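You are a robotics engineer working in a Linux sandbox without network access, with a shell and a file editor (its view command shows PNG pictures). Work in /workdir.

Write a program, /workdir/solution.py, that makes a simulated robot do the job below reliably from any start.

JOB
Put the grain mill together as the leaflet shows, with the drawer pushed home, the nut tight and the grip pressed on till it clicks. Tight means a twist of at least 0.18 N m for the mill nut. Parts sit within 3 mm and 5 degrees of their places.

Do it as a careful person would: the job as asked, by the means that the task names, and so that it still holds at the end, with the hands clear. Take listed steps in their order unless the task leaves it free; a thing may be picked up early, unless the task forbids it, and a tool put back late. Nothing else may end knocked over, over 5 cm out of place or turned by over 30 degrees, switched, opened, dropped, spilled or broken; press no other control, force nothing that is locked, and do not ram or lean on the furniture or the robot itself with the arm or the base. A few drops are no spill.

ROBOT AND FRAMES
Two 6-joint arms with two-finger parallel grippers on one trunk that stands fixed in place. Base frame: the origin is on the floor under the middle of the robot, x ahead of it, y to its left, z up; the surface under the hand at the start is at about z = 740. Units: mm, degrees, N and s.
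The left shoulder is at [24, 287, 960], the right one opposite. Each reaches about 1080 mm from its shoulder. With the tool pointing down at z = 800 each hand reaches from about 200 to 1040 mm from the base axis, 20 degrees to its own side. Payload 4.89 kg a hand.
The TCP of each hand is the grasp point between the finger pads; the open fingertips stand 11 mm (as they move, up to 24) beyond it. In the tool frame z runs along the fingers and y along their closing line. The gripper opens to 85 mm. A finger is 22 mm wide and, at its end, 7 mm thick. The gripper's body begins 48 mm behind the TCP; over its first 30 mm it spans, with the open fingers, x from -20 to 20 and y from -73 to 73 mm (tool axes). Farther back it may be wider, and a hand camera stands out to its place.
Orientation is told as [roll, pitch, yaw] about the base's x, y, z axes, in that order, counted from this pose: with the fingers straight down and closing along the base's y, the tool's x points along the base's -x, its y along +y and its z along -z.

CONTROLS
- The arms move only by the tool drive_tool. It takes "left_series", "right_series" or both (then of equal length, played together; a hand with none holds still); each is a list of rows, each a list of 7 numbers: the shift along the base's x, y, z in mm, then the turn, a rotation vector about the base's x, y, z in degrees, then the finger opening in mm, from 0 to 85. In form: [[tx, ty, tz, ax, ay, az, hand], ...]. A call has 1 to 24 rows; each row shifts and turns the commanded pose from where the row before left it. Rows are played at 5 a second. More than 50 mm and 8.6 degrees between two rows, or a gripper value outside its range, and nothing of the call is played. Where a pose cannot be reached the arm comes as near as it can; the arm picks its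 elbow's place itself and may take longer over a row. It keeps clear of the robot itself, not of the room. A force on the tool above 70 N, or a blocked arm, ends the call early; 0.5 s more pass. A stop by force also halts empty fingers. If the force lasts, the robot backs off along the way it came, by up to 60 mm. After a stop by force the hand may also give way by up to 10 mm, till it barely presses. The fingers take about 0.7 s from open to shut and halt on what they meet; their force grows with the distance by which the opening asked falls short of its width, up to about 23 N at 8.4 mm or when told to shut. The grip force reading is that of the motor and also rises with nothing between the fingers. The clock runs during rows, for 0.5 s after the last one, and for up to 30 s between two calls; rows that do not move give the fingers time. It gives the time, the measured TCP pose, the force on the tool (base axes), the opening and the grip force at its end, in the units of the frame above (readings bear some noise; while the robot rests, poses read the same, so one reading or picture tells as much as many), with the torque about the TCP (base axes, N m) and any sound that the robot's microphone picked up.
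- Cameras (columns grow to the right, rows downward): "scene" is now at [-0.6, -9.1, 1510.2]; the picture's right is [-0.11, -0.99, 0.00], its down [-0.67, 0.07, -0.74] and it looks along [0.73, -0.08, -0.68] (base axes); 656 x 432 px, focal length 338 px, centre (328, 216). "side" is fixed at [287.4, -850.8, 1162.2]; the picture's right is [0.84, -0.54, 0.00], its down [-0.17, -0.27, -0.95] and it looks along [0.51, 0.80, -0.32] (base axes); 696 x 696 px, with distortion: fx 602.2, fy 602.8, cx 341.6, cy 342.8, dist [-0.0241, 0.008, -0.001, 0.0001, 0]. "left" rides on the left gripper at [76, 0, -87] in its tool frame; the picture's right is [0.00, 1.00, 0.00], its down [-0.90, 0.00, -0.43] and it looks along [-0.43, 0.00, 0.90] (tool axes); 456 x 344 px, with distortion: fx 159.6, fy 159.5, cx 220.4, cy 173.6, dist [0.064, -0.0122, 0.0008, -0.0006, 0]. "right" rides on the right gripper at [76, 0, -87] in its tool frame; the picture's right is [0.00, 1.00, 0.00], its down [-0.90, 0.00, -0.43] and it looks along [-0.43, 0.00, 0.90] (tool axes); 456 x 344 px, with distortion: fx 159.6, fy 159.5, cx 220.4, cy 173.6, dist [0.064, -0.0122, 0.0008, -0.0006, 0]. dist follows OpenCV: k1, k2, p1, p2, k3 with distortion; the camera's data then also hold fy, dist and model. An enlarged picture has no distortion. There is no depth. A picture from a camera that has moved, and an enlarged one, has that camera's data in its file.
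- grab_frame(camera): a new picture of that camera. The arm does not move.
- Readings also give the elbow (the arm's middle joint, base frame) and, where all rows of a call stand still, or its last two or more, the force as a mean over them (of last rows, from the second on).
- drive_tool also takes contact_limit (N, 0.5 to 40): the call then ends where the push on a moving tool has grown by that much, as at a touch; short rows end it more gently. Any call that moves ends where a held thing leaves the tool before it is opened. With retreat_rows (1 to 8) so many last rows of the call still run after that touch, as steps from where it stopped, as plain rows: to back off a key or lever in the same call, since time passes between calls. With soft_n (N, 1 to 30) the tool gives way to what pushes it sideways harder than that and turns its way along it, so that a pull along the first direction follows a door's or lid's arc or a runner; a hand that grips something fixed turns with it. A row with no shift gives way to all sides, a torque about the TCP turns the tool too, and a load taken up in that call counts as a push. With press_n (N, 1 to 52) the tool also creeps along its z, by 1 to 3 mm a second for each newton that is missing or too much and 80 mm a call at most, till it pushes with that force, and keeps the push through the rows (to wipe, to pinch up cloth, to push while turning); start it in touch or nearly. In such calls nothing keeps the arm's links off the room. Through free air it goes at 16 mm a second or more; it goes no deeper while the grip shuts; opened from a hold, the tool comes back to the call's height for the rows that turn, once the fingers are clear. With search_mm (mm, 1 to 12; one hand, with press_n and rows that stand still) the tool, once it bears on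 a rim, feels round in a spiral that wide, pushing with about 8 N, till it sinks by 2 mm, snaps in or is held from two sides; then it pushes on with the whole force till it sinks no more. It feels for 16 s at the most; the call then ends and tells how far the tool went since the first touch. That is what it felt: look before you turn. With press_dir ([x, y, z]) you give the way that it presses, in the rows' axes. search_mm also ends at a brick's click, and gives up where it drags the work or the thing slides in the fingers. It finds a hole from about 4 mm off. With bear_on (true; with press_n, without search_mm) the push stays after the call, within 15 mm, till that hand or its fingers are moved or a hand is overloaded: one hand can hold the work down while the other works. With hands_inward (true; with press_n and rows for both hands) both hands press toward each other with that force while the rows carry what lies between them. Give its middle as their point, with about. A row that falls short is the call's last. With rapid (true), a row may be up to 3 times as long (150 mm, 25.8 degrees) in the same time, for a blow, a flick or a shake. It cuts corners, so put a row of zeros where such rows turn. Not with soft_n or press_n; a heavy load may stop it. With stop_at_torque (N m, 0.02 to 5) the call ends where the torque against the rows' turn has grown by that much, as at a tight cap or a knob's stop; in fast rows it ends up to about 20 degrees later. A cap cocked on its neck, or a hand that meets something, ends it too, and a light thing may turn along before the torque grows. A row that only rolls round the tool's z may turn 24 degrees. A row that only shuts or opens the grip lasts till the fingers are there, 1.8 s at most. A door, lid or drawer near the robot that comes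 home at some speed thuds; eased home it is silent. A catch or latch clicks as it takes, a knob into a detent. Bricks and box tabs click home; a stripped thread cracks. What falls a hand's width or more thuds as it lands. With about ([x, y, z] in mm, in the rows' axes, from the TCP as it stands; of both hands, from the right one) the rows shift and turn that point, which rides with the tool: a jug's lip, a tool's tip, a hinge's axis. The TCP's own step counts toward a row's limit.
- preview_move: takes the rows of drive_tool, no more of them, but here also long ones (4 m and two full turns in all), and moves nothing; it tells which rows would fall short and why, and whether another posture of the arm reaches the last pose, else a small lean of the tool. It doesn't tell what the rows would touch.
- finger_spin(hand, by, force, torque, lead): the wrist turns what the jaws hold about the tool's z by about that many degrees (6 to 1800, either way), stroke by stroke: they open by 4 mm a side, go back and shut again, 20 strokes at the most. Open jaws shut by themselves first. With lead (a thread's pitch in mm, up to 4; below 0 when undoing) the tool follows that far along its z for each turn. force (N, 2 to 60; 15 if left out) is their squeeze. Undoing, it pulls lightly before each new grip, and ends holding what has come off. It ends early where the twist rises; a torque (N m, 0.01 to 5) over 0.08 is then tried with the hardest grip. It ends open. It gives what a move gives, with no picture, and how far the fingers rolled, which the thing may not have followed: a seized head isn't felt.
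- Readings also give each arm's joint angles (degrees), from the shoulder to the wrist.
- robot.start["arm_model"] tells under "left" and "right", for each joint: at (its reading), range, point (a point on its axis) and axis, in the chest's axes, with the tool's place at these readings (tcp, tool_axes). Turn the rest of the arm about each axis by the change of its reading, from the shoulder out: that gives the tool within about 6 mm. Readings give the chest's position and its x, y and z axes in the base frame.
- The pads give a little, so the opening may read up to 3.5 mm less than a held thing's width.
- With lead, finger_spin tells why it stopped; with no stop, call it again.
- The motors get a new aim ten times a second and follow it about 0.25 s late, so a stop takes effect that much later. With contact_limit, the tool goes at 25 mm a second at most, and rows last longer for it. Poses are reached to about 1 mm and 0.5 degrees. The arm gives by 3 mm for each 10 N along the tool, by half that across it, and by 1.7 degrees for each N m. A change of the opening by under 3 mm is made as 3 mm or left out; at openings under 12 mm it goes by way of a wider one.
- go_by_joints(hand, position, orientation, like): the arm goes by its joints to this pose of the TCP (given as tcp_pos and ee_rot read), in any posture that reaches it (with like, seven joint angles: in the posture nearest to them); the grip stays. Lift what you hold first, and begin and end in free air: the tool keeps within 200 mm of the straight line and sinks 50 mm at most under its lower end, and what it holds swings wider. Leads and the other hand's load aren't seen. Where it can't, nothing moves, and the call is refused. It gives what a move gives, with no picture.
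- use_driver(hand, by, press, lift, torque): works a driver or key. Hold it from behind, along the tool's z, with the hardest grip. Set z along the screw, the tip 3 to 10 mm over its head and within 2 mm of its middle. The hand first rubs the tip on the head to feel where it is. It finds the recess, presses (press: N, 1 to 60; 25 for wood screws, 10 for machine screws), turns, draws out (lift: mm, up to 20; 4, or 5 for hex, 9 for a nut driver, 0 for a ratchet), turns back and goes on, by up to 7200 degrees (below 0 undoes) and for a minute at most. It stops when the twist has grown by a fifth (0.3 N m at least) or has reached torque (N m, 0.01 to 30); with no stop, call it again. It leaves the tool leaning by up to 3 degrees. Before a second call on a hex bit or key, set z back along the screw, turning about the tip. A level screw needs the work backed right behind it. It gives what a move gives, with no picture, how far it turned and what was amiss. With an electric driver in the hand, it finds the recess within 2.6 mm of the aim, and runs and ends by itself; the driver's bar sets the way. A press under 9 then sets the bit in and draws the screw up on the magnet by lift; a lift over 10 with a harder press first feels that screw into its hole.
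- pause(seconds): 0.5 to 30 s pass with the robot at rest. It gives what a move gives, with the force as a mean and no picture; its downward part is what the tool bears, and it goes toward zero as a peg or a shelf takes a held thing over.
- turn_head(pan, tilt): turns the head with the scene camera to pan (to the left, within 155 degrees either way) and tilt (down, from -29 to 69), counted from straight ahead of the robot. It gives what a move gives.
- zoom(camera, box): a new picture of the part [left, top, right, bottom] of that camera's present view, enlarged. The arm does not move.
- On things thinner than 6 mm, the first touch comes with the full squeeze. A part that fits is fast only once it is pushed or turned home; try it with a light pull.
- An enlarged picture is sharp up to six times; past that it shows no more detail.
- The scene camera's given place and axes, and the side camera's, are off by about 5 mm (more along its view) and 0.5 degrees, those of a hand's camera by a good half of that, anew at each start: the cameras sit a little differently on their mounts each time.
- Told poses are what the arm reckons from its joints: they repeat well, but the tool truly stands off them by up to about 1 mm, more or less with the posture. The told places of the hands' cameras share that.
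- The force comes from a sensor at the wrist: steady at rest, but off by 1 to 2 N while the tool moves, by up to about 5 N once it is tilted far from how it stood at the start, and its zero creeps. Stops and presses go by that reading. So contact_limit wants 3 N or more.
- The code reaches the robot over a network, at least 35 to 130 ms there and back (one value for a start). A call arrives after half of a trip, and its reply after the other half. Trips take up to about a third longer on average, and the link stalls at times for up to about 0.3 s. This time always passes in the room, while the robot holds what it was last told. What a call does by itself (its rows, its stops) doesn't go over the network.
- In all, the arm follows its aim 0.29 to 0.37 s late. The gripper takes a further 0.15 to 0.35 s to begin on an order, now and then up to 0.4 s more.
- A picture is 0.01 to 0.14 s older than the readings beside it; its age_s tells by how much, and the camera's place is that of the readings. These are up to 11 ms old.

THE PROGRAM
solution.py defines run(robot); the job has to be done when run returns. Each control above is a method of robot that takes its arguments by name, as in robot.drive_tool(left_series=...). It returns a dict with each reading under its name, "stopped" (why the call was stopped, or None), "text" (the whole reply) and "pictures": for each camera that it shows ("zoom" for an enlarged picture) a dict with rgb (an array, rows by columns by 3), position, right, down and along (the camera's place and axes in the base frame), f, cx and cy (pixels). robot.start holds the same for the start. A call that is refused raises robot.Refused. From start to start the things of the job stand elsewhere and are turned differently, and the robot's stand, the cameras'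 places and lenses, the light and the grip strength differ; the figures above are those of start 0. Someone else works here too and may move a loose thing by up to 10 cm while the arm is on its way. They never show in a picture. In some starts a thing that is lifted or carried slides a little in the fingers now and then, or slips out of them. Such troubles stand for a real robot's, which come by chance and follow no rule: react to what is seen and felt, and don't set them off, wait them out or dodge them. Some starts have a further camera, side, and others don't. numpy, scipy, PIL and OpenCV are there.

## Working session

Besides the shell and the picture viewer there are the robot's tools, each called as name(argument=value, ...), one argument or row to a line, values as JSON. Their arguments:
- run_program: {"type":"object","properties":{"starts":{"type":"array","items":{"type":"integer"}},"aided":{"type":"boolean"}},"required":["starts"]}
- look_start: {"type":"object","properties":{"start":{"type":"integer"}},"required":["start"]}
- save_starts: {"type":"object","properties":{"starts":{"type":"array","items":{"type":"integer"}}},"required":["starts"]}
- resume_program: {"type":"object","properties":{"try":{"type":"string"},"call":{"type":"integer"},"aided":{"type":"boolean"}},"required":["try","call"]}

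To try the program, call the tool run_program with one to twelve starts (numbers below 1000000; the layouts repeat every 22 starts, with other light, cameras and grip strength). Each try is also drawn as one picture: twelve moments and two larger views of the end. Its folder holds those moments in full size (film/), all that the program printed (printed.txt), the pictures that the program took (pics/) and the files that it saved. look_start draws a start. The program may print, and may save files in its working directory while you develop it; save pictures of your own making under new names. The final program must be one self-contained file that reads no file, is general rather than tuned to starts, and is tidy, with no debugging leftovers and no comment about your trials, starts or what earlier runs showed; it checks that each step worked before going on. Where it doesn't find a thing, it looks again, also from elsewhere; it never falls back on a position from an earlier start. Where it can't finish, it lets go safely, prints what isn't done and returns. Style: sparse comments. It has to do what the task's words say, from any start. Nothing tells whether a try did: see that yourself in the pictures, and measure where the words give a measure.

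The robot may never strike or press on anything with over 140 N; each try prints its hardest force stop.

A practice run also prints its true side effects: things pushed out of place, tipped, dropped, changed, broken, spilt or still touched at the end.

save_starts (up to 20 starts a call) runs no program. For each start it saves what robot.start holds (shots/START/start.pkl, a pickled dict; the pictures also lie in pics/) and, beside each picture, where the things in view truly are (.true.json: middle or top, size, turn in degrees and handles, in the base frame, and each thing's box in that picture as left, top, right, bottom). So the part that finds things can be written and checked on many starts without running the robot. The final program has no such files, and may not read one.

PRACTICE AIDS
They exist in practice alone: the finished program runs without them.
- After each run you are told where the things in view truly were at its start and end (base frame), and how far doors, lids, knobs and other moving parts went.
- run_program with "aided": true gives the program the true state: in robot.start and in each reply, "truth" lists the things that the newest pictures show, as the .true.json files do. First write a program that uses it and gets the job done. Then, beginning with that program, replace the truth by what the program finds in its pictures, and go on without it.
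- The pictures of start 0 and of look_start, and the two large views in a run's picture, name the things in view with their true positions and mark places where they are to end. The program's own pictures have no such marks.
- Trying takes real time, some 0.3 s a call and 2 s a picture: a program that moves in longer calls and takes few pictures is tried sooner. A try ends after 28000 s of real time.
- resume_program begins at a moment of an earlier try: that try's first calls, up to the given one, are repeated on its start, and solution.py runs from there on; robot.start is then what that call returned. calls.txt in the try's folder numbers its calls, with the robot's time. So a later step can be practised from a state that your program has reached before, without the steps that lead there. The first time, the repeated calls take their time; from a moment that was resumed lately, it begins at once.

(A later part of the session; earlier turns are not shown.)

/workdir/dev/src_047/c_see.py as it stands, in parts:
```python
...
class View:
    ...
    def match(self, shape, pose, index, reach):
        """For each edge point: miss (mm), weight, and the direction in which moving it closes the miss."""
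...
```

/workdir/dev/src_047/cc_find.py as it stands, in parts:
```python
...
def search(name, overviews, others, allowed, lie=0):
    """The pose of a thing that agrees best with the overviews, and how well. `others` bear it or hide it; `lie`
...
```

```bash
cd /workdir; cp dev/stub.py solution.py; cat src/a_geo.py src/b_parts.py
```

```text
"""Assembles the grain mill: finds each part by fitting its shape to the hand cameras' pictures, plans a
clear grasp and path, fits the part by sight and touch, and checks it before going on."""
import contextlib
import itertools
from collections import namedtuple
from functools import cached_property, lru_cache, partial

import cv2
import numpy as np
from scipy.ndimage import grey_closing
from scipy.spatial import cKDTree
from scipy.spatial.transform import Rotation

UP = np.array([0.0, 0.0, 1.0])


def best_of(results):
    """Of results that begin with a score, the one with the highest."""
    return max(results, key=lambda result: result[0])


# ---------------------------------------------------------------- poses

def turn(axis, degrees):
    axis = np.eye(3)['xyz'.index(axis)] if isinstance(axis, str) else unit(axis)
    T = np.eye(4)
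    T[:3, :3] = Rotation.from_rotvec(axis * degrees, degrees=True).as_matrix()
    return T


def shift(x=0.0, y=0.0, z=0.0):
    T = np.eye(4)
    T[:3, 3] = x, y, z
    return T


def inverse(T):
    I = np.eye(4)
    I[:3, :3] = T[:3, :3].T
    I[:3, 3] = -T[:3, :3].T @ T[:3, 3]
    return I


def apply(T, points):
    return np.asarray(points, float) @ T[:3, :3].T + T[:3, 3]


def unit(v):
    v = np.asarray(v, float)
    return v / np.maximum(np.linalg.norm(v, axis=-1, keepdims=True), 1e-12)


def wrap(angle, period=360.0):
    return (angle + period / 2) % period - period / 2


def alike(A, B, millimetres, degrees):
    return distance(A, B) <= millimetres and np.linalg.norm(twist_between(A, B)) <= degrees


def heading(v):
    return float(np.degrees(np.arctan2(v[1], v[0])))


def angle_between(a, b):
    return float(np.degrees(np.arccos(np.clip(unit(a) @ unit(b), -1, 1))))


def twist_between(A, B):
    return Rotation.from_matrix(B[:3, :3] @ A[:3, :3].T).as_rotvec(degrees=True)


def distance(A, B):
    return float(np.linalg.norm(A[:3, 3] - B[:3, 3]))


def nudged(T, step, about=None):
    """T shifted by step[:3] and turned by step[3:] (degrees) round a point, by default its own origin."""
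    about = T[:3, 3] if about is None else about
    D = np.eye(4)
    D[:3, :3] = Rotation.from_rotvec(step[3:], degrees=True).as_matrix()
    D[:3, 3] = about + step[:3] - D[:3, :3] @ about
    return D @ T


# ---------------------------------------------------------------- shapes

class Shape:
    """Coloured triangles, and edges that each know the normals of their two faces."""

    def __init__(self):
        self.tris, self.paint, self.edges = [], [], []
        self.frame = np.eye(4)

    def at(self, frame):
        self.frame = frame
        return self

    def face(self, corners, paint):
        corners = apply(self.frame, corners)
        for i in range(1, len(corners) - 1):
            self.tris.append(corners[[0, i, i + 1]])
            self.paint.append(paint)
        return self

    def edge(self, a, b, n1, n2, sharp=True):
        R = self.frame[:3, :3]
        self.edges.append([*apply(self.frame, a), *apply(self.frame, b), *R @ n1, *R @ n2, sharp])

    def wall(self, outline, z0, z1, paint, rims=(True, True)):
        outline = np.asarray(outline, float)
        sides = np.roll(outline, -1, 0) - outline
        normals = unit(np.c_[sides[:, 1], -sides[:, 0], np.zeros(len(sides))])
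        for i, (a, b) in enumerate(zip(outline, outline + sides)):
            self.face([(*a, z0), (*b, z0), (*b, z1), (*a, z1)], paint)
            self.edge((*a, z0), (*a, z1), normals[i - 1], normals[i], normals[i - 1] @ normals[i] < 0.8)
            for z, n, wanted in ((z0, -UP, rims[0]), (z1, UP, rims[1])):
                if wanted:
                    self.edge((*a, z), (*b, z), normals[i], n)
        return self

    def prism(self, outline, z0, z1, paint, rims=(True, True)):
        self.face([(*p, z1) for p in outline], paint)
        self.face([(*p, z0) for p in outline[::-1]], paint)
        return self.wall(outline, z0, z1, paint, rims)

    def box(self, x0, x1, y0, y1, z0, z1, paint, rims=(True, True)):
        return self.prism(rectangle(x0, x1, y0, y1), z0, z1, paint, rims)

    def lathe(self, profile, paint, n=36):
        """Turns (radius, height) points, listed with the solid on their left, about z."""
        profile = np.asarray(profile, float)
        paints = [paint] * len(profile) if isinstance(paint, str) else paint
        slopes, closed = unit(np.diff(profile, axis=0)), (profile[0] == profile[-1]).all()

        def point(j, k):
            a = 2 * np.pi * k / n
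            return profile[j, 0] * np.cos(a), profile[j, 0] * np.sin(a), profile[j, 1]

        def normal(j, k):
            a = 2 * np.pi * (k + 0.5) / n
            return np.array([slopes[j, 1] * np.cos(a), slopes[j, 1] * np.sin(a), -slopes[j, 0]])

        for j, k in itertools.product(range(len(slopes)), range(n)):
            self.face([point(j, k), point(j, k + 1), point(j + 1, k + 1), point(j + 1, k)], paints[j])
            self.edge(point(j, k), point(j + 1, k), normal(j, k - 1), normal(j, k), False)
            if (j or closed) and profile[j, 0] > 0:
                sharp = slopes[j - 1] @ slopes[j] < 0.75 or paints[j - 1] != paints[j]
                self.edge(point(j, k), point(j, k + 1), normal(j - 1, k), normal(j, k), sharp)
        return self

    def done(self, spacing=2.0):
        tris, edges = np.array(self.tris), np.array(self.edges, float)
        cross = np.cross(tris[:, 1] - tris[:, 0], tris[:, 2] - tris[:, 0])
        area = np.linalg.norm(cross, axis=1) / 2
        real = area > 1e-6
        self.tris, self.normals, area = tris[real], unit(cross[real]), area[real]
        self.paint = np.array(self.paint)[real]

        length = np.linalg.norm(edges[:, 3:6] - edges[:, :3], axis=1)
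        counts = np.maximum(1, np.round(length / spacing)).astype(int)
        self.owner = np.repeat(np.arange(len(edges)), counts)
        self.along = np.concatenate([(np.arange(c) + 0.5) / c for c in counts])[:, None]
        e = edges[self.owner]
        self.dots = e[:, :3] + self.along * (e[:, 3:6] - e[:, :3])
        self.tangents, self.sides = unit(e[:, 3:6] - e[:, :3]), e[:, 6:12].reshape(-1, 2, 3)
        self.sharp, self.span = e[:, 12] > 0, (length / counts)[self.owner]

        rng = np.random.default_rng(0)
        count = int(np.clip(area.sum() / 20, 600, 3000))
        marks = (np.arange(count) + 0.5) / count * area.sum()
        self.skin_face = rng.permutation(np.searchsorted(np.cumsum(area), marks))
        self.skin = np.einsum('nk,nkj->nj', rng.dirichlet(np.ones(3), count), self.tris[self.skin_face])
        corners = self.tris.reshape(-1, 3)
        self.low, self.high = corners.min(0), corners.max(0)
        self.middle = (self.low + self.high) / 2
        self.radius = float(np.linalg.norm(corners - self.middle, axis=1).max())
        cloud = np.vstack([corners, self.dots, self.skin])
        self.cloud = cloud[np.unique(np.floor(cloud / 5).astype(int), axis=0, return_index=True)[1]]
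        return self

    def exposed(self, pose, count=60):
        """A few surface points and edge points that are not turned towards the floor."""
        up = pose[2, :3]
        skin = np.flatnonzero(self.normals[self.skin_face] @ up > -0.1)[:count]
        level = self.sides @ up
        dots = np.flatnonzero(np.where(self.sharp, level.max(1) > -0.1, np.abs(level.mean(1)) < 0.65))
        return skin, np.random.default_rng(0).permutation(dots)[:2 * count]


def rectangle(x0, x1, y0, y1):
    return [(x0, y0), (x1, y0), (x1, y1), (x0, y1)]


def arc(x, y, radius, start, end, n):
    return [(x + radius * np.cos(a), y + radius * np.sin(a)) for a in np.radians(np.linspace(start, end, n))]


def ring(radius, count):
    return np.array([(x, y, 0) for x, y in arc(0, 0, radius, 0, 360 - 360 / count, count)])


def rounded_square(half, radius):
    c = half - radius
    return [p for k, (x, y) in enumerate(((c, c), (-c, c), (-c, -c), (c, -c)))
            for p in arc(x, y, radius, 90 * k, 90 * k + 90, 6)]


def hexagon(across, start=0.0):
    return arc(0, 0, across / np.sqrt(3), start, start + 300, 6)
# ---------------------------------------------------------------- the things on the table (mm)

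TABLE = 740.0
BOARD = 8.0
SHAFT_TOP = 203.0
CRANK_THROW = 85.0


def housing_shape():
    s = Shape().prism(rounded_square(84.7, 18), 0, 13.5, 'iron')
    s.wall([(-54.7, -49.3), (-43.3, -49.3), (-43.3, 48), (43.3, 48), (43.3, -49.3), (54.7, -49.3), (54.7, 60),
            (-54.7, 60)], 13.5, 70, 'wood', (True, False))
    s.box(-58.6, 58.6, -51, 62.6, 70, 80.8, 'wood')
    s.lathe([(33.4, 80.8), (33.4, 83.8), (0, 83.8)], 'steel', 48).box(-25.8, 25.8, -1.9, 1.9, 83.8, 87.6, 'steel')
    return s.lathe([(3.9, 83.8), (3.9, SHAFT_TOP - 1.1), (2.8, SHAFT_TOP), (0, SHAFT_TOP)], 'steel', 16).done(2.5)


def drawer_shape():
    s = Shape().box(-51.6, 51.6, -7.6, 0, 0, 52.4, 'wood').box(-39, 39, 89.3, 93.5, 0, 49.8, 'wood')
    s.prism([(37.3, 0), (42.1, 0), (42.1, 91), (39.5, 93.5), (37.3, 93.5)], 0, 51.7, 'wood')
    s.prism([(-37.3, 93.5), (-39.5, 93.5), (-42.1, 91), (-42.1, 0), (-37.3, 0)], 0, 51.7, 'wood')
    s.box(-37.3, 37.3, 0, 89.3, 0, 4, 'wood', (False, False))
    s.at(shift(z=27.8) @ turn('x', 90))
    return s.lathe([(4.5, 7.6), (4.5, 15.2), (8.5, 17), (8.5, 27), (0, 27)], 'brass', 20).done(2.5)


def bed_shape():
    return Shape().lathe([(4.4, 0), (29, 0), (29, 20), (4.4, 20), (4.4, 0)], 'granite', 48).done()


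def hex_shape():
    s = Shape().wall(hexagon(17.1, 30), 75.5, 83, 'steel')
    for a, b in zip(hexagon(17.1, 30), hexagon(17.1, 90)):
        s.face([(*np.multiply(a, 0.46), 83), (*a, 83), (*b, 83), (*np.multiply(b, 0.46), 83)], 'steel')
    return s


def runner_shape():
    s = hex_shape().lathe([(4.5, 0), (29, 0), (29, 19.6), (11.8, 19.6), (11.8, 74.3), (10.8, 75.5), (8, 75.5)],
                          ['granite'] * 3 + ['steel'] * 3, 48)
    return s.lathe([(5.2, 83.02), (4.5, 83.02), (4.5, 0), (5.2, -0.02)], 'dark', 20).done()


def hopper_shape():
    profile = [(34.5, 0), (38.1, 0), (38.1, 46.2), (26.4, 53.2), (52.7, 76), (52.7, 92), (53.2, 92.1), (53.2, 94.3),
               (49, 94.3), (49, 76.2), (18.9, 52.2), (18.9, 48), (34.5, 42), (34.5, 0)]
    return Shape().lathe(profile, ['cream'] * 6 + ['iron'] * 2 + ['cream'] * 5, 48).done(2.5)


def crank_shape():
    hub = arc(0, 0, 16.6, 44, 141, 9)
    side = arc(CRANK_THROW, 0, 11.1, 0, 131, 9) + hub + [(-29.7, 10.5)]
    outline = side + [(x, -y) for x, y in side[:0:-1]]
    s = Shape().wall(outline, 0, 7.8, 'iron').wall(hexagon(17.5, 30)[::-1], 0, 7.8, 'iron')
    pieces = [arc(CRANK_THROW, 0, 11.1, 0, 345, 24), [(8.8, -11.6), (78, -8.4), (78, 8.4), (8.8, 11.6)],
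              rectangle(-30, -8.8, -10.5, 10.5)]
    for a in (30, 90, 210, 270):
        pieces.append(arc(0, 0, 10.1, a + 60, a, 2) + arc(0, 0, 16.6, a, a + 60, 5))
    for piece in pieces:
        s.face([(*p, 7.8) for p in piece], 'iron').face([(*p, 0) for p in piece[::-1]], 'iron')
    s.at(shift(-47.8)).lathe([(0, 0), (20.8, 0), (20.8, 10.2), (0, 10.2)], 'iron')
    return s.at(shift(CRANK_THROW)).lathe([(3.6, 7.8), (3.6, 28.8), (2.6, 29.8), (0, 29.8)], 'steel', 16).done()


def washer_shape():
    return Shape().lathe([(4.25, 0), (12.8, 0), (12.8, 3.8), (4.25, 3.8), (4.25, 0)], 'steel').done()


def nut_shape():
    profile = [(4.2, 0), (9.1, 0), (9.1, 3.2), (14.8, 5.5), (14.8, 14.8), (14.2, 16), (4.2, 16), (4.2, 0)]
    return Shape().lathe(profile, 'brass').done()


def grip_shape():
    profile = [(0, 20), (3.9, 20), (3.9, 0), (8.5, 0), (10.2, 9.7), (14, 22.7), (15.1, 30.9), (12.1, 38.4), (0, 41.5)]
    return Shape().lathe(profile, 'wood').done()


def rests_shape():
    s = Shape()
    for x, y, half_x, half_y in ((29, 84.5, 4.5, 24.5), (-88, 84.5, 4.5, 24.5), (69.5, 0, 4, 15)):
        s.box(x - half_x, x + half_x, y - half_y, y + half_y, BOARD, 2 * BOARD, 'board')
    return s.done()


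def leaflet_shape():
    s = Shape().box(-210, 210, -96, 96.5, 0, 5, 'paper', (False, False)).at(shift(0, -99, 6) @ turn('x', -30.6))
    for z in range(0, 300, 10):
        s.face([(x, 0, h) for x, h in rectangle(-210, 210, z, z + 10)], 'paper')
    s.face([(x, -0.1, z) for x, z in rectangle(87, 154.5, 10.5, 79)], 'iron')
    lines = [((-203, 96), (203, 96)), ((-203, 183), (203, 183)), ((-101.5, 9), (-101.5, 183)), ((49, 9), (49, 96))]
    for corners in (rectangle(-210, 210, 0, 300), rectangle(87, 154.5, 10.5, 79)):
        lines += zip(corners, corners[1:] + corners[:1])
    front = np.array([0.0, -1.0, 0.0])
    for a, b in lines:
        s.edge((a[0], 0, a[1]), (b[0], 0, b[1]), front, front)
    return s.done(6)


SHAPES = {'housing': housing_shape(), 'drawer': drawer_shape(), 'bed stone': bed_shape(), 'runner': runner_shape(),
          'hopper': hopper_shape(), 'crank': crank_shape(), 'washer': washer_shape(), 'nut': nut_shape(),
          'grip': grip_shape(), 'rests': rests_shape(), 'leaflet': leaflet_shape(),
          'board': Shape().box(-120, 120, -130, 130, 0, BOARD, 'board').done(4)}
ROUND = ('bed stone', 'hopper', 'washer', 'nut', 'grip')
# The ways in which each part can rest on a level floor, the usual one first.
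ATTITUDES = {name: [turn('y', tilt) for tilt in tilts] for name, tilts in
             {'bed stone': (0, 90, 180), 'runner': (0, 90, 107), 'hopper': (0, 79, 180), 'crank': (0, 187.4),
              'washer': (0, 90), 'nut': (0, 44, 90, 180), 'grip': (78, 0), 'drawer': (0, 180)}.items()}
ATTITUDES['drawer'] += [turn('y', 90) @ turn('z', -6), turn('y', -90) @ turn('z', 6), turn('x', -90)]
HEX = hex_shape().done(0.7)
TUBE = hex_shape().lathe([(11.8, 50), (11.8, 74.3), (10.8, 75.5), (8, 75.5)], 'steel', 48).done(1.5)
SHAFT_TIP = Shape().at(shift(z=SHAFT_TOP)).lathe([(3.9, -14), (3.9, -1.1), (2.8, 0), (0, 0)], 'steel', 32).done(0.7)
PIN_TIP = Shape().at(shift(CRANK_THROW)).lathe([(3.6, 8), (3.6, 28.3), (2.4, 29.9), (0, 29.9)], 'steel', 32).done(0.7)
```

run_program(
  starts=[100,101,102,103,104,105],
  aided=true,
)

```text
start 100: the program ran to its end; ended at 900 s after 446 calls; force stops 0; side effects: none; picture: runs/049_start100/film.png
truly, at the start (base frame, mm): mill housing middle [652.0, -6.0, 841.0], turned -92.0 degrees; bed stone middle [616.0, 135.0, 758.0], turned 6.0 degrees; runner stone middle [580.0, 280.0, 790.0], turned -90.0 degrees; hopper middle [739.0, 176.0, 795.0], turned 141.0 degrees; crank middle [740.0, -233.0, 771.0], turned -90.0 degrees; thrust washer middle [655.0, -330.0, 758.0], turned -90.0 degrees; flour drawer middle [603.0, -215.0, 774.0], turned -90.0 degrees; crank grip middle [816.0, -176.0, 753.0], turned 5.0 degrees; mill nut middle [530.0, -332.0, 756.0], turned -1.0 degrees; crank board middle [655.0, -260.0, 748.0], turned -90.0 degrees; stone board middle [655.0, 220.0, 744.0], turned -90.0 degrees
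truly, at the end (base frame, mm): mill housing middle [652.0, -6.0, 841.0], turned -92.0 degrees; bed stone middle [652.0, -5.0, 834.0], turned -93.0 degrees; runner stone middle [652.0, -6.0, 886.0], turned -91.0 degrees; hopper middle [652.0, -5.0, 868.0], turned 129.0 degrees; crank middle [652.0, -19.0, 935.0], turned -92.0 degrees; thrust washer middle [652.0, -6.0, 929.0], turned -65.0 degrees; flour drawer middle [635.0, -6.0, 780.0], turned -92.0 degrees; crank grip middle [649.0, -90.0, 948.0], turned 21.0 degrees; mill nut middle [652.0, -6.0, 939.0], turned -44.0 degrees
truly, parts that move: light switch rocker turns from -7 (shut) to 7 (open) degrees: -7 at the start, -7 to -7 on the way, -7 at the end
DONE 900.0

start 101: the program ran to its end; ended at 856 s after 421 calls; force stops 0; side effects: none; picture: runs/049_start101/film.png
truly, at the start (base frame, mm): mill housing middle [611.0, -68.0, 841.0], turned -95.0 degrees; bed stone middle [501.0, 86.0, 758.0], turned -55.0 degrees; runner stone middle [510.0, 233.0, 790.0], turned -93.0 degrees; hopper middle [655.0, 138.0, 795.0], turned 25.0 degrees; crank middle [742.0, -282.0, 762.0], turned -95.0 degrees; thrust washer middle [605.0, -380.0, 758.0], turned -90.0 degrees; flour drawer middle [513.0, -260.0, 774.0], turned -177.0 degrees; crank grip middle [651.0, -244.0, 761.0], turned -164.0 degrees; mill nut middle [410.0, -304.0, 748.0], turned 71.0 degrees; crank board middle [605.0, -310.0, 748.0], turned -90.0 degrees; stone board middle [581.0, 169.0, 744.0], turned -93.0 degrees; mill leaflet middle [880.0, -70.0, 873.0], turned -90.0 degrees
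truly, at the end (base frame, mm): mill housing middle [611.0, -68.0, 841.0], turned -95.0 degrees; bed stone middle [611.0, -68.0, 834.0], turned -95.0 degrees; runner stone middle [611.0, -68.0, 886.0], turned -95.0 degrees; hopper middle [611.0, -68.0, 868.0], turned 5.0 degrees; crank middle [610.0, -82.0, 935.0], turned -95.0 degrees; thrust washer middle [611.0, -68.0, 929.0], turned -76.0 degrees; flour drawer middle [594.0, -66.0, 780.0], turned -95.0 degrees; crank grip middle [604.0, -153.0, 948.0], turned -140.0 degrees; mill nut middle [611.0, -68.0, 939.0], turned 22.0 degrees
truly, parts that move: light switch rocker turns from -7 (shut) to 7 (open) degrees: -7 at the start, -7 to -7 on the way, -7 at the end
DONE 856.2

start 102: the program ran to its end; ended at 906 s after 438 calls; force stops 0; side effects: none; picture: runs/049_start102/film.png
truly, at the start (base frame, mm): mill housing middle [768.0, -33.0, 841.0], turned -87.0 degrees; bed stone middle [618.0, 181.0, 758.0], turned 10.0 degrees; runner stone middle [651.0, 265.0, 790.0], turned -85.0 degrees; hopper middle [782.0, 258.0, 795.0], turned 132.0 degrees; crank middle [840.0, -233.0, 771.0], turned -90.0 degrees; thrust washer middle [755.0, -330.0, 758.0], turned -90.0 degrees; flour drawer middle [703.0, -215.0, 774.0], turned -90.0 degrees; crank grip middle [935.0, -353.0, 753.0], turned -180.0 degrees; mill nut middle [686.0, -298.0, 756.0], turned 8.0 degrees; crank board middle [755.0, -260.0, 748.0], turned -90.0 degrees; stone board middle [731.0, 212.0, 744.0], turned -85.0 degrees
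truly, at the end (base frame, mm): mill housing middle [626.0, -31.0, 841.0], turned -78.0 degrees; bed stone middle [626.0, -31.0, 834.0], turned -78.0 degrees; runner stone middle [626.0, -31.0, 886.0], turned -138.0 degrees; hopper middle [626.0, -32.0, 868.0], turned 112.0 degrees; crank middle [628.0, -44.0, 935.0], turned -78.0 degrees; thrust washer middle [625.0, -31.0, 929.0], turned -78.0 degrees; flour drawer middle [609.0, -35.0, 780.0], turned -78.0 degrees; crank grip middle [644.0, -113.0, 949.0], turned 175.0 degrees; mill nut middle [626.0, -31.0, 939.0], turned -56.0 degrees
truly, parts that move: light switch rocker turns from -7 (shut) to 7 (open) degrees: -7 at the start, -7 to -7 on the way, -7 at the end
DONE 906.2

start 103: the program ran to its end; ended at 1159 s after 575 calls; force stops 0; side effects: none; picture: runs/049_start103/film.png
truly, at the start (base frame, mm): mill housing middle [840.0, -34.0, 841.0], turned 2.0 degrees; bed stone middle [716.0, 170.0, 757.0], turned -149.0 degrees; runner stone middle [774.0, 310.0, 790.0], turned -90.0 degrees; hopper middle [891.0, 268.0, 795.0], turned -113.0 degrees; crank middle [940.0, -233.0, 771.0], turned -90.0 degrees; thrust washer middle [855.0, -330.0, 758.0], turned -90.0 degrees; flour drawer middle [833.0, -229.0, 774.0], turned -173.0 degrees; crank grip middle [954.0, -422.0, 753.0], turned -176.0 degrees; mill nut middle [700.0, -319.0, 748.0], turned -150.0 degrees; crank board middle [855.0, -260.0, 748.0], turned -90.0 degrees; stone board middle [849.0, 250.0, 744.0], turned -90.0 degrees
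truly, at the end (base frame, mm): mill housing middle [653.0, -36.0, 841.0], turned -12.0 degrees; bed stone middle [653.0, -35.0, 834.0], turned 167.0 degrees; runner stone middle [654.0, -36.0, 886.0], turned -131.0 degrees; hopper middle [653.0, -36.0, 868.0], turned -139.0 degrees; crank middle [667.0, -39.0, 935.0], turned -13.0 degrees; thrust washer middle [653.0, -35.0, 929.0], turned -65.0 degrees; flour drawer middle [650.0, -52.0, 780.0], turned -12.0 degrees; crank grip middle [737.0, -55.0, 948.0], turned -69.0 degrees; mill nut middle [653.0, -36.0, 939.0], turned 159.0 degrees
truly, parts that move: light switch rocker turns from -7 (shut) to 7 (open) degrees: -7 at the start, -7 to -7 on the way, -7 at the end
Setback: the drawer slipped out of the fingers.
Setback: the drawer is not where it was.
DONE 1158.6

start 104: the program ran to its end; ended at 890 s after 439 calls; force stops 0; side effects: none; picture: runs/049_start104/film.png
truly, at the start (base frame, mm): mill housing middle [875.0, 130.0, 841.0], turned -90.0 degrees; bed stone middle [716.0, 321.0, 758.0], turned -161.0 degrees; runner stone middle [757.0, 449.0, 790.0], turned -86.0 degrees; hopper middle [896.0, 341.0, 795.0], turned -28.0 degrees; crank middle [981.0, -183.0, 763.0], turned -168.0 degrees; thrust washer middle [873.0, -195.0, 758.0], turned -89.0 degrees; flour drawer middle [761.0, -75.0, 774.0], turned -117.0 degrees; crank grip middle [845.0, -251.0, 759.0], turned -61.0 degrees; mill nut middle [700.0, -177.0, 748.0], turned 51.0 degrees
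truly, at the end (base frame, mm): mill housing middle [639.0, 130.0, 841.0], turned -101.0 degrees; bed stone middle [639.0, 130.0, 834.0], turned -101.0 degrees; runner stone middle [640.0, 130.0, 886.0], turned -100.0 degrees; hopper middle [639.0, 130.0, 868.0], turned -51.0 degrees; crank middle [637.0, 116.0, 935.0], turned -101.0 degrees; thrust washer middle [639.0, 130.0, 929.0], turned -74.0 degrees; flour drawer middle [623.0, 134.0, 780.0], turned -101.0 degrees; crank grip middle [623.0, 46.0, 948.0], turned -156.0 degrees; mill nut middle [639.0, 130.0, 939.0], turned -15.0 degrees
DONE 889.7

start 105: the program ran to its end; ended at 864 s after 418 calls; force stops 0; side effects: none; picture: runs/049_start105/film.png
truly, at the start (base frame, mm): mill housing middle [657.0, -30.0, 841.0], turned -92.0 degrees; bed stone middle [516.0, 139.0, 756.0], turned -66.0 degrees; runner stone middle [583.0, 293.0, 790.0], turned -90.0 degrees; hopper middle [687.0, 246.0, 795.0], turned -12.0 degrees; crank middle [623.0, -367.0, 766.0], turned 72.0 degrees; thrust washer middle [658.0, -330.0, 758.0], turned -88.0 degrees; flour drawer middle [603.0, -215.0, 774.0], turned -90.0 degrees; crank grip middle [717.0, -202.0, 761.0], turned -7.0 degrees; mill nut middle [499.0, -213.0, 748.0], turned -179.0 degrees; stone board middle [658.0, 233.0, 744.0], turned -90.0 degrees; crank board middle [655.0, -260.0, 748.0], turned -90.0 degrees; mill leaflet middle [916.0, 0.0, 873.0], turned -93.0 degrees
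truly, at the end (base frame, mm): mill housing middle [657.0, -30.0, 841.0], turned -92.0 degrees; bed stone middle [657.0, -29.0, 834.0], turned -93.0 degrees; runner stone middle [656.0, -30.0, 886.0], turned -92.0 degrees; hopper middle [656.0, -30.0, 868.0], turned -47.0 degrees; crank middle [656.0, -43.0, 935.0], turned -92.0 degrees; thrust washer middle [657.0, -29.0, 929.0], turned -68.0 degrees; flour drawer middle [640.0, -28.0, 780.0], turned -92.0 degrees; crank grip middle [653.0, -114.0, 948.0], turned 112.0 degrees; mill nut middle [657.0, -30.0, 939.0], turned 121.0 degrees
truly, parts that move: light switch rocker turns from -7 (shut) to 7 (open) degrees: -7 at the start, -7 to -7 on the way, -7 at the end
DONE 863.8
```

```bash
cd /workdir && cat > dev/margins.py <<'E'
import sys,glob,re,collections
import numpy as np
d=collections.defaultdict(list)
for f in sorted(sum([glob.glob(f'/workdir/runs/{p}_start*/log.txt') for p in sys.argv[1:]],[])):
    s=f.split('start')[1].split('/')[0]
    for l in open(f):
        m=re.match(r'\s*([\d.]+) (study|load|mill|confirm|tip|hex|tube|find|calibrate) ([a-z :12]*?) ?(0\.\d+)',l)
        if m: d[m[2],m[3]].append((float(m[4]),s,m[1]))
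        if re.search('BLOCKED|SETBACK|Traceback|crack',l): print(s,l.strip()[:150])
        if ' twists ' in l: d['twist',''].append((max(map(float,re.findall(r'-?\d\.\d*',l.split('twists')[1]))),s,''))
for k in sorted(d):
    v=sorted(d[k]); print(' '.join(k),len(v),'med',v[len(v)//2][0],'low',' '.join(f'{a}@{b}:{c}' for a,b,c in v[:2]),('max %s'%v[-1][0] if k[0] in('tube','twist') else ''))
E
python dev/margins.py 049
```

```text
103 196.0 SETBACK the drawer slipped out of the fingers
103 329.6 SETBACK the drawer is not where it was
calibrate left 6 med 0.76 low 0.7@105:82.8 0.71@102:80.9 
calibrate right 6 med 0.74 low 0.66@101:55.0 0.69@103:50.4 
confirm bed stone 6 med 0.89 low 0.87@105:284.6 0.88@104:316.6 
confirm crank 8 med 0.75 low 0.69@102:525.5 0.69@105:490.5 
confirm drawer 6 med 0.7 low 0.64@102:232.5 0.69@104:233.7 
confirm grip 6 med 0.88 low 0.81@103:1152.8 0.87@105:857.9 
confirm hopper 6 med 0.79 low 0.7@105:411.1 0.72@100:377.8 
confirm nut 6 med 0.84 low 0.8@105:778.9 0.83@100:762.3 
confirm runner 6 med 0.74 low 0.69@105:350.4 0.74@102:391.2 
confirm washer 6 med 0.89 low 0.87@103:826.4 0.88@100:526.9 
find bed stone 6 med 0.57 low 0.39@105:82.8 0.54@103:80.6 
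find board:1 6 med 0.62 low 0.55@103:80.6 0.56@101:86.6 
find board:2 6 med 0.57 low 0.46@104:80.8 0.47@101:86.6 
find crank 6 med 0.51 low 0.47@104:80.8 0.5@101:86.6 
find drawer 8 med 0.65 low 0.46@103:228.5 0.56@104:80.8 
find grip 6 med 0.67 low 0.58@104:80.8 0.63@100:85.5 
find hopper 6 med 0.56 low 0.52@105:82.8 0.55@101:86.6 
find housing 6 med 0.54 low 0.39@104:19.7 0.5@101:19.3 
find leaflet 6 med 0.57 low 0.51@100:85.5 0.55@101:86.6 
find nut 6 med 0.67 low 0.56@104:80.8 0.63@102:80.9 
find rests 8 med 0.58 low 0.34@100:85.5 0.36@102:80.9 
find runner 6 med 0.55 low 0.46@105:82.8 0.53@100:85.5 
find washer 6 med 0.8 low 0.6@104:80.8 0.65@102:80.9 
hex  6 med 0.78 low 0.67@103:717.6 0.69@102:496.2 
load bed stone 12 med 0.85 low 0.79@102:300.0 0.81@105:260.6 
load crank 17 med 0.7 low 0.61@102:482.6 0.61@105:468.6 
load drawer 13 med 0.79 low 0.73@103:435.2 0.74@104:191.9 
load grip 13 med 0.86 low 0.76@102:839.4 0.78@102:852.3 
load hopper 12 med 0.74 low 0.68@102:414.3 0.69@100:342.7 
load nut 12 med 0.79 low 0.73@105:563.1 0.74@103:846.5 
load runner 14 med 0.77 low 0.71@103:594.7 0.74@105:315.3 
load washer 13 med 0.79 low 0.73@103:796.4 0.76@101:484.1 
mill crank 12 med 0.8 low 0.7@105:813.3 0.73@105:783.9 
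mill housing 96 med 0.8 low 0.65@103:432.3 0.67@101:436.9 
study bed stone 20 med 0.88 low 0.73@105:218.6 0.74@105:236.9 
study crank 13 med 0.67 low 0.57@105:422.6 0.62@102:469.4 
study drawer 17 med 0.8 low 0.12@103:329.6 0.76@103:173.4 
study grip 17 med 0.82 low 0.78@103:1078.7 0.79@101:784.4 
study hopper 14 med 0.76 low 0.67@100:332.9 0.69@105:359.6 
study nut 12 med 0.82 low 0.72@102:585.2 0.77@102:588.0 
study runner 14 med 0.77 low 0.65@105:291.1 0.68@105:295.6 
study washer 13 med 0.81 low 0.76@105:501.0 0.8@100:482.2 
tip  42 med 0.64 low 0.5@101:494.1 0.54@105:813.3 
tube bed stone 9 med 0.27 low 0.19@104:118.0 0.24@102:118.2 max 0.75
tube runner 8 med 0.82 low 0.2@105:127.3 0.79@100:130.2 max 0.83
twist  6 med 0.33 low 0.3@100: 0.31@103: max 0.39
```

run_program(
  starts=[110,111,112,113,114,115],
  aided=true,
)

```text
start 110: the program ran to its end; ended at 875 s after 425 calls; force stops 0; side effects: none; picture: runs/050_start110/film.png
truly, at the start (base frame, mm): mill housing middle [833.0, -61.0, 841.0], turned -92.0 degrees; bed stone middle [682.0, 168.0, 758.0], turned 96.0 degrees; runner stone middle [703.0, 249.0, 790.0], turned -82.0 degrees; hopper middle [836.0, 284.0, 795.0], turned 40.0 degrees; crank middle [890.0, -283.0, 771.0], turned -90.0 degrees; thrust washer middle [805.0, -380.0, 758.0], turned -90.0 degrees; flour drawer middle [727.0, -253.0, 774.0], turned 91.0 degrees; crank grip middle [962.0, -407.0, 753.0], turned -11.0 degrees; mill nut middle [665.0, -374.0, 749.0], turned 105.0 degrees; stone board middle [786.0, 201.0, 744.0], turned -82.0 degrees; crank board middle [805.0, -310.0, 748.0], turned -90.0 degrees
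truly, at the end (base frame, mm): mill housing middle [626.0, -59.0, 841.0], turned -107.0 degrees; bed stone middle [626.0, -59.0, 834.0], turned 72.0 degrees; runner stone middle [626.0, -60.0, 886.0], turned -107.0 degrees; hopper middle [626.0, -59.0, 868.0], turned 13.0 degrees; crank middle [622.0, -72.0, 935.0], turned -108.0 degrees; thrust washer middle [626.0, -59.0, 929.0], turned -59.0 degrees; flour drawer middle [610.0, -54.0, 780.0], turned -107.0 degrees; crank grip middle [600.0, -140.0, 948.0], turned -128.0 degrees; mill nut middle [626.0, -59.0, 939.0], turned 71.0 degrees
truly, parts that move: light switch rocker turns from -7 (shut) to 7 (open) degrees: -7 at the start, -7 to -7 on the way, -7 at the end
DONE 875.3

start 111: the program ran to its end; ended at 850 s after 420 calls; force stops 0; side effects: none; picture: runs/050_start111/film.png
truly, at the start (base frame, mm): mill housing middle [825.0, 35.0, 841.0], turned -83.0 degrees; bed stone middle [666.0, 217.0, 758.0], turned -115.0 degrees; runner stone middle [713.0, 345.0, 790.0], turned -92.0 degrees; hopper middle [814.0, 225.0, 795.0], turned -6.0 degrees; crank middle [933.0, -292.0, 763.0], turned 167.0 degrees; thrust washer middle [817.0, -282.0, 758.0], turned -93.0 degrees; flour drawer middle [700.0, -171.0, 774.0], turned -1.0 degrees; crank grip middle [836.0, -129.0, 761.0], turned 30.0 degrees; mill nut middle [653.0, -272.0, 748.0], turned 2.0 degrees; stone board middle [786.0, 283.0, 744.0], turned -92.0 degrees; crank board middle [820.0, -212.0, 748.0], turned -93.0 degrees
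truly, at the end (base frame, mm): mill housing middle [625.0, 37.0, 841.0], turned -84.0 degrees; bed stone middle [626.0, 37.0, 834.0], turned -85.0 degrees; runner stone middle [625.0, 37.0, 886.0], turned -85.0 degrees; hopper middle [625.0, 37.0, 868.0], turned -33.0 degrees; crank middle [627.0, 24.0, 935.0], turned -85.0 degrees; thrust washer middle [625.0, 37.0, 929.0], turned -59.0 degrees; flour drawer middle [608.0, 36.0, 780.0], turned -84.0 degrees; crank grip middle [633.0, -48.0, 948.0], turned -10.0 degrees; mill nut middle [625.0, 37.0, 939.0], turned -34.0 degrees
truly, parts that move: light switch rocker turns from -7 (shut) to 7 (open) degrees: -7 at the start, -7 to -7 on the way, -7 at the end
DONE 850.4

start 112: the program ran to its end; ended at 1030 s after 527 calls; force stops 0; side effects: none; picture: runs/050_start112/film.png
truly, at the start (base frame, mm): mill housing middle [798.0, 135.0, 841.0], turned 87.0 degrees; bed stone middle [726.0, 350.0, 758.0], turned -155.0 degrees; runner stone middle [780.0, 430.0, 790.0], turned -90.0 degrees; hopper middle [919.0, 372.0, 795.0], turned -112.0 degrees; crank middle [922.0, -77.0, 771.0], turned -90.0 degrees; thrust washer middle [837.0, -174.0, 758.0], turned -90.0 degrees; flour drawer middle [770.0, -48.0, 774.0], turned 156.0 degrees; crank grip middle [976.0, -301.0, 753.0], turned -141.0 degrees; mill nut middle [719.0, -174.0, 756.0], turned -74.0 degrees; stone board middle [855.0, 370.0, 744.0], turned -90.0 degrees; crank board middle [837.0, -104.0, 748.0], turned -90.0 degrees
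truly, at the end (base frame, mm): mill housing middle [641.0, 134.0, 841.0], turned 65.0 degrees; bed stone middle [642.0, 133.0, 834.0], turned -115.0 degrees; runner stone middle [641.0, 134.0, 886.0], turned -114.0 degrees; hopper middle [641.0, 133.0, 868.0], turned -126.0 degrees; crank middle [647.0, 146.0, 935.0], turned 65.0 degrees; thrust washer middle [641.0, 134.0, 929.0], turned -70.0 degrees; flour drawer middle [657.0, 127.0, 780.0], turned 65.0 degrees; crank grip middle [676.0, 211.0, 948.0], turned -140.0 degrees; mill nut middle [641.0, 134.0, 939.0], turned -126.0 degrees
truly, parts that move: light switch rocker turns from -7 (shut) to 7 (open) degrees: -7 at the start, -7 to -7 on the way, -7 at the end
Setback: the crank cannot be placed from this grasp.
Setback: the grip cannot be placed from this grasp.
DONE 1030.1

start 113: the program ran to its end; ended at 864 s after 427 calls; force stops 0; side effects: none; picture: runs/050_start113/film.png
truly, at the start (base frame, mm): mill housing middle [885.0, -72.0, 841.0], turned 80.0 degrees; bed stone middle [794.0, 153.0, 758.0], turned 11.0 degrees; runner stone middle [827.0, 235.0, 790.0], turned -79.0 degrees; hopper middle [954.0, 249.0, 795.0], turned 31.0 degrees; crank middle [990.0, -283.0, 771.0], turned -90.0 degrees; thrust washer middle [905.0, -380.0, 758.0], turned -90.0 degrees; flour drawer middle [785.0, -251.0, 774.0], turned 84.0 degrees; crank grip middle [890.0, -205.0, 761.0], turned -178.0 degrees; mill nut middle [799.0, -385.0, 756.0], turned -36.0 degrees; crank board middle [905.0, -310.0, 748.0], turned -90.0 degrees
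truly, at the end (base frame, mm): mill housing middle [694.0, -73.0, 841.0], turned 48.0 degrees; bed stone middle [694.0, -73.0, 834.0], turned 48.0 degrees; runner stone middle [694.0, -73.0, 886.0], turned -134.0 degrees; hopper middle [694.0, -73.0, 868.0], turned -4.0 degrees; crank middle [703.0, -64.0, 935.0], turned 46.0 degrees; thrust washer middle [693.0, -73.0, 930.0], turned -64.0 degrees; flour drawer middle [706.0, -85.0, 780.0], turned 48.0 degrees; crank grip middle [753.0, -12.0, 949.0], turned 173.0 degrees; mill nut middle [694.0, -73.0, 940.0], turned 49.0 degrees
DONE 864.0

start 114: the program ran to its end; ended at 940 s after 459 calls; force stops 0; side effects: none; picture: runs/050_start114/film.png
truly, at the start (base frame, mm): mill housing middle [864.0, -2.0, 841.0], turned -89.0 degrees; bed stone middle [717.0, 183.0, 758.0], turned 161.0 degrees; runner stone middle [768.0, 313.0, 790.0], turned -96.0 degrees; hopper middle [912.0, 223.0, 795.0], turned -11.0 degrees; crank middle [940.0, -233.0, 771.0], turned -90.0 degrees; thrust washer middle [855.0, -330.0, 758.0], turned -90.0 degrees; flour drawer middle [825.0, -207.0, 774.0], turned -128.0 degrees; crank grip middle [978.0, -365.0, 761.0], turned -76.0 degrees; mill nut middle [737.0, -334.0, 756.0], turned 15.0 degrees; stone board middle [836.0, 246.0, 744.0], turned -96.0 degrees; crank board middle [855.0, -260.0, 748.0], turned -90.0 degrees
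truly, at the end (base frame, mm): mill housing middle [638.0, -2.0, 841.0], turned -97.0 degrees; bed stone middle [638.0, -2.0, 834.0], turned 83.0 degrees; runner stone middle [639.0, -2.0, 886.0], turned -97.0 degrees; hopper middle [638.0, -2.0, 868.0], turned -32.0 degrees; crank middle [637.0, -15.0, 935.0], turned -98.0 degrees; thrust washer middle [638.0, -3.0, 929.0], turned -71.0 degrees; flour drawer middle [621.0, -1.0, 780.0], turned -97.0 degrees; crank grip middle [627.0, -86.0, 948.0], turned -32.0 degrees; mill nut middle [638.0, -2.0, 939.0], turned -32.0 degrees
truly, parts that move: light switch rocker turns from -7 (shut) to 7 (open) degrees: -7 at the start, -7 to -7 on the way, -7 at the end
DONE 940.1

start 115: the program ran to its end; ended at 899 s after 431 calls; force stops 0; side effects: none; picture: runs/050_start115/film.png
truly, at the start (base frame, mm): mill housing middle [884.0, -21.0, 841.0], turned -90.0 degrees; bed stone middle [829.0, 124.0, 758.0], turned -148.0 degrees; runner stone middle [780.0, 286.0, 790.0], turned -90.0 degrees; hopper middle [939.0, 296.0, 795.0], turned 65.0 degrees; crank middle [943.0, -216.0, 771.0], turned -91.0 degrees; thrust washer middle [846.0, -325.0, 758.0], turned -95.0 degrees; flour drawer middle [746.0, -209.0, 774.0], turned 20.0 degrees; crank grip middle [914.0, -365.0, 761.0], turned -128.0 degrees; mill nut middle [772.0, -318.0, 756.0], turned -95.0 degrees; stone board middle [856.0, 226.0, 744.0], turned -90.0 degrees; crank board middle [853.0, -255.0, 748.0], turned -95.0 degrees
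truly, at the end (base frame, mm): mill housing middle [659.0, -10.0, 841.0], turned -86.0 degrees; bed stone middle [659.0, -10.0, 834.0], turned -86.0 degrees; runner stone middle [659.0, -10.0, 886.0], turned -86.0 degrees; hopper middle [658.0, -11.0, 868.0], turned 36.0 degrees; crank middle [660.0, -23.0, 935.0], turned -87.0 degrees; thrust washer middle [659.0, -10.0, 929.0], turned -68.0 degrees; flour drawer middle [642.0, -11.0, 780.0], turned -86.0 degrees; crank grip middle [664.0, -94.0, 948.0], turned -114.0 degrees; mill nut middle [659.0, -10.0, 939.0], turned -136.0 degrees
truly, parts that move: light switch rocker turns from -7 (shut) to 7 (open) degrees: -7 at the start, -7 to -7 on the way, -7 at the end
DONE 899.0
```

View /workdir/start0/pics/000_scene.png

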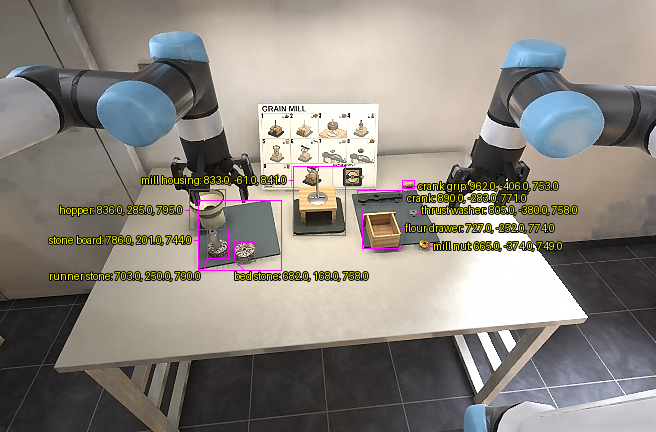

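View /workdir/runs/050_start113/film.png

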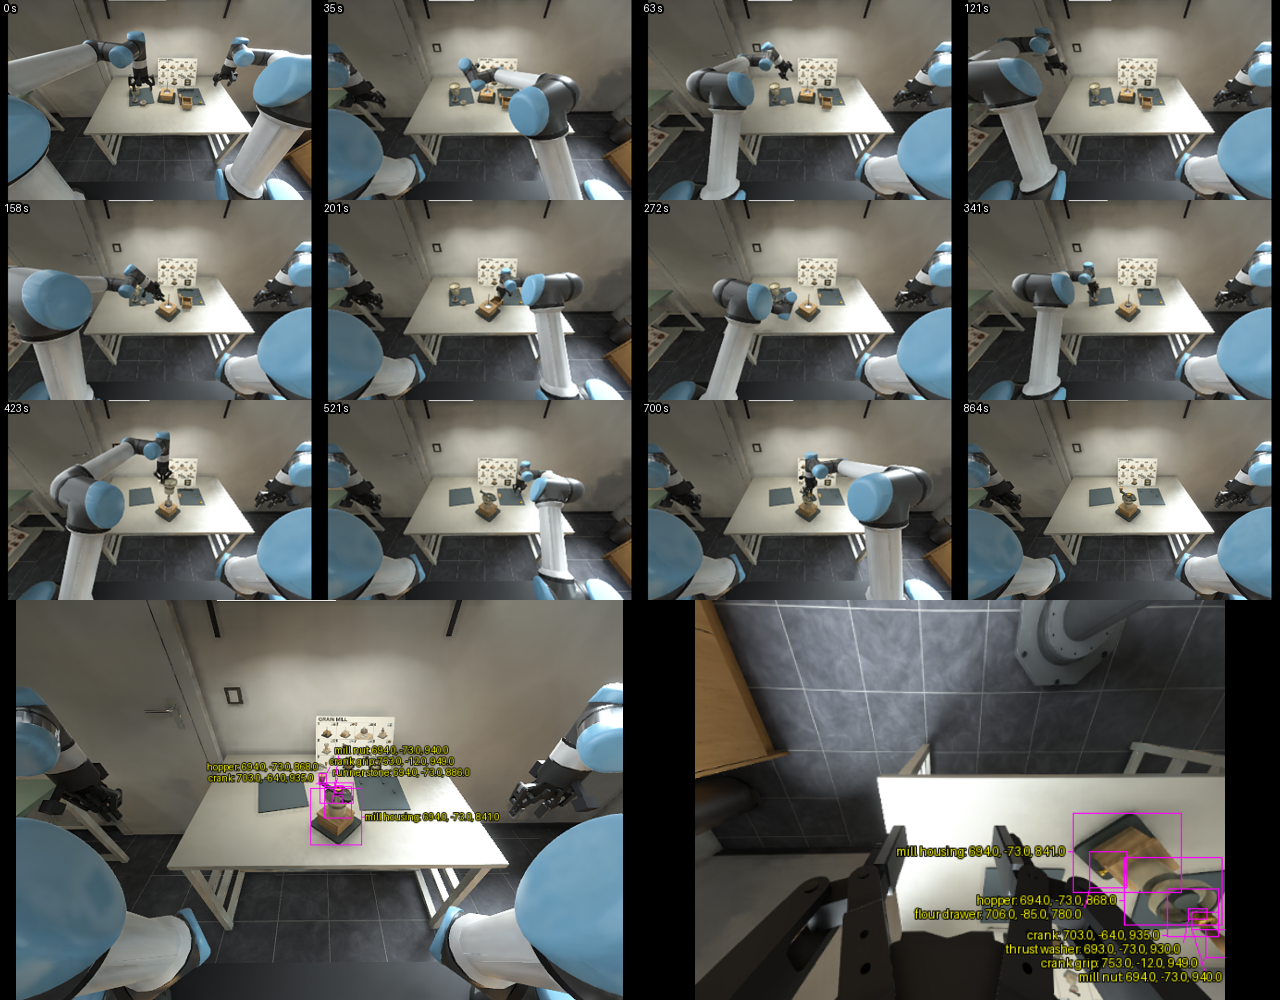

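```bash
cd /workdir && python dev/margins.py 050 | grep -v -E "^(confirm|load|mill|study|calib)"; grep -B8 "SETBACK" runs/050_start112/log.txt | cut -c1-170
```

```text
112 488.4 SETBACK the crank cannot be placed from this grasp
112 901.7 SETBACK the grip cannot be placed from this grasp
find bed stone 6 med 0.59 low 0.5@115:83.3 0.53@114:82.2 
find board:1 6 med 0.58 low 0.53@111:79.8 0.56@110:83.7 
find board:2 6 med 0.55 low 0.45@115:83.3 0.46@113:79.2 
find crank 6 med 0.51 low 0.46@112:85.0 0.5@111:79.8 
find drawer 6 med 0.62 low 0.56@115:83.3 0.59@112:85.0 
find grip 6 med 0.7 low 0.65@111:79.8 0.68@115:83.3 
find hopper 6 med 0.57 low 0.53@115:83.3 0.55@114:82.2 
find housing 6 med 0.47 low 0.36@111:19.1 0.37@114:19.3 
find leaflet 6 med 0.59 low 0.52@111:79.8 0.53@115:83.3 
find nut 6 med 0.68 low 0.56@113:79.2 0.61@115:83.3 
find rests 6 med 0.45 low 0.37@113:79.2 0.39@110:83.7 
find runner 6 med 0.56 low 0.53@110:83.7 0.53@112:85.0 
find washer 6 med 0.71 low 0.58@112:85.0 0.61@113:79.2 
hex  6 med 0.75 low 0.68@114:529.5 0.69@113:488.7 
tip  42 med 0.64 low 0.36@110:822.6 0.49@111:800.3 
tube bed stone 6 med 0.22 low 0.18@113:117.5 0.18@114:118.9 max 0.3
tube runner 6 med 0.81 low 0.75@113:124.5 0.78@112:129.5 max 0.85
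twist  6 med 0.34 low 0.29@111: 0.31@110: max 0.41
 477.6 refit crank 0.67 0.66 0.9
 477.6 study crank 0.66 0.73 moved [0.9 0.1 0. ] tilt 0.0 ERR[ 0.9 -1.  -0.2] yaw0.1 t0
 477.6 plan crank Way 3.3 right (array([ 0.08,  0.16, -0.98]), array([-1.,  0., 24.]), 2.0)
 482.7 feel [  2.    4.1 -25.6] None [921.4 -68.8 785. ] [-0.5  0.3  0.2] 48.6
 484.4 feel [-0.   1.4 -5.2] None [921.2 -66.7 780.2] [-0.1  0.1  0.2] 48.6
 486.5 closed crank 30.8 30.2 [-0.5  0.   0.7] [-0.3  0.7  0.5]
 488.4 lifted 30.8 [-0.4  0.1 -2.1] [ 0.02 -0.07  0.  ]
 488.4 load crank 0.65 [ 2.04  1.2  -1.6 ] [-1.7 -5.  -2. ] ERR[2.3 1.1 1.4] yaw1.6 t0
 488.4 SETBACK the crank cannot be placed from this grasp
--
 889.7 refit grip 0.89 0.87 79.5
 889.7 study grip 0.87 0.9 moved [ 0.9  0.9 -0. ] tilt 78.0 ERR[ 0.9 -0.1  0.1] yaw128.7 t78
 889.7 plan grip Way 4.1 right (array([ 0.14, -0.03, -0.99]), array([29.,  0., 16.]), 2.9)
 896.0 feel [  3.5  -0.8 -25.7] None [ 982.1 -301.3  774.8] [-0.2  0.8 -0.3] 48.6
 897.7 feel [ 0.7 -1.1 -5.9] None [ 982.3 -302.5  768.3] [0.1 1.  0.1] 48.6
 899.8 closed grip 28.9 29.9 [0.5 1.  0.1] [-0.5 -0.  -0.5]
 901.7 lifted 28.9 [ 0.3  0.9 -0.8] [-0.11  0.02  0.02]
 901.7 load grip 0.84 [ 0.22  0.39 -0.76] [ 0.   1.4 -0.2] ERR[0.8 0.2 1.1] yaw126.9 t78
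 901.7 SETBACK the grip cannot be placed from this grasp
```

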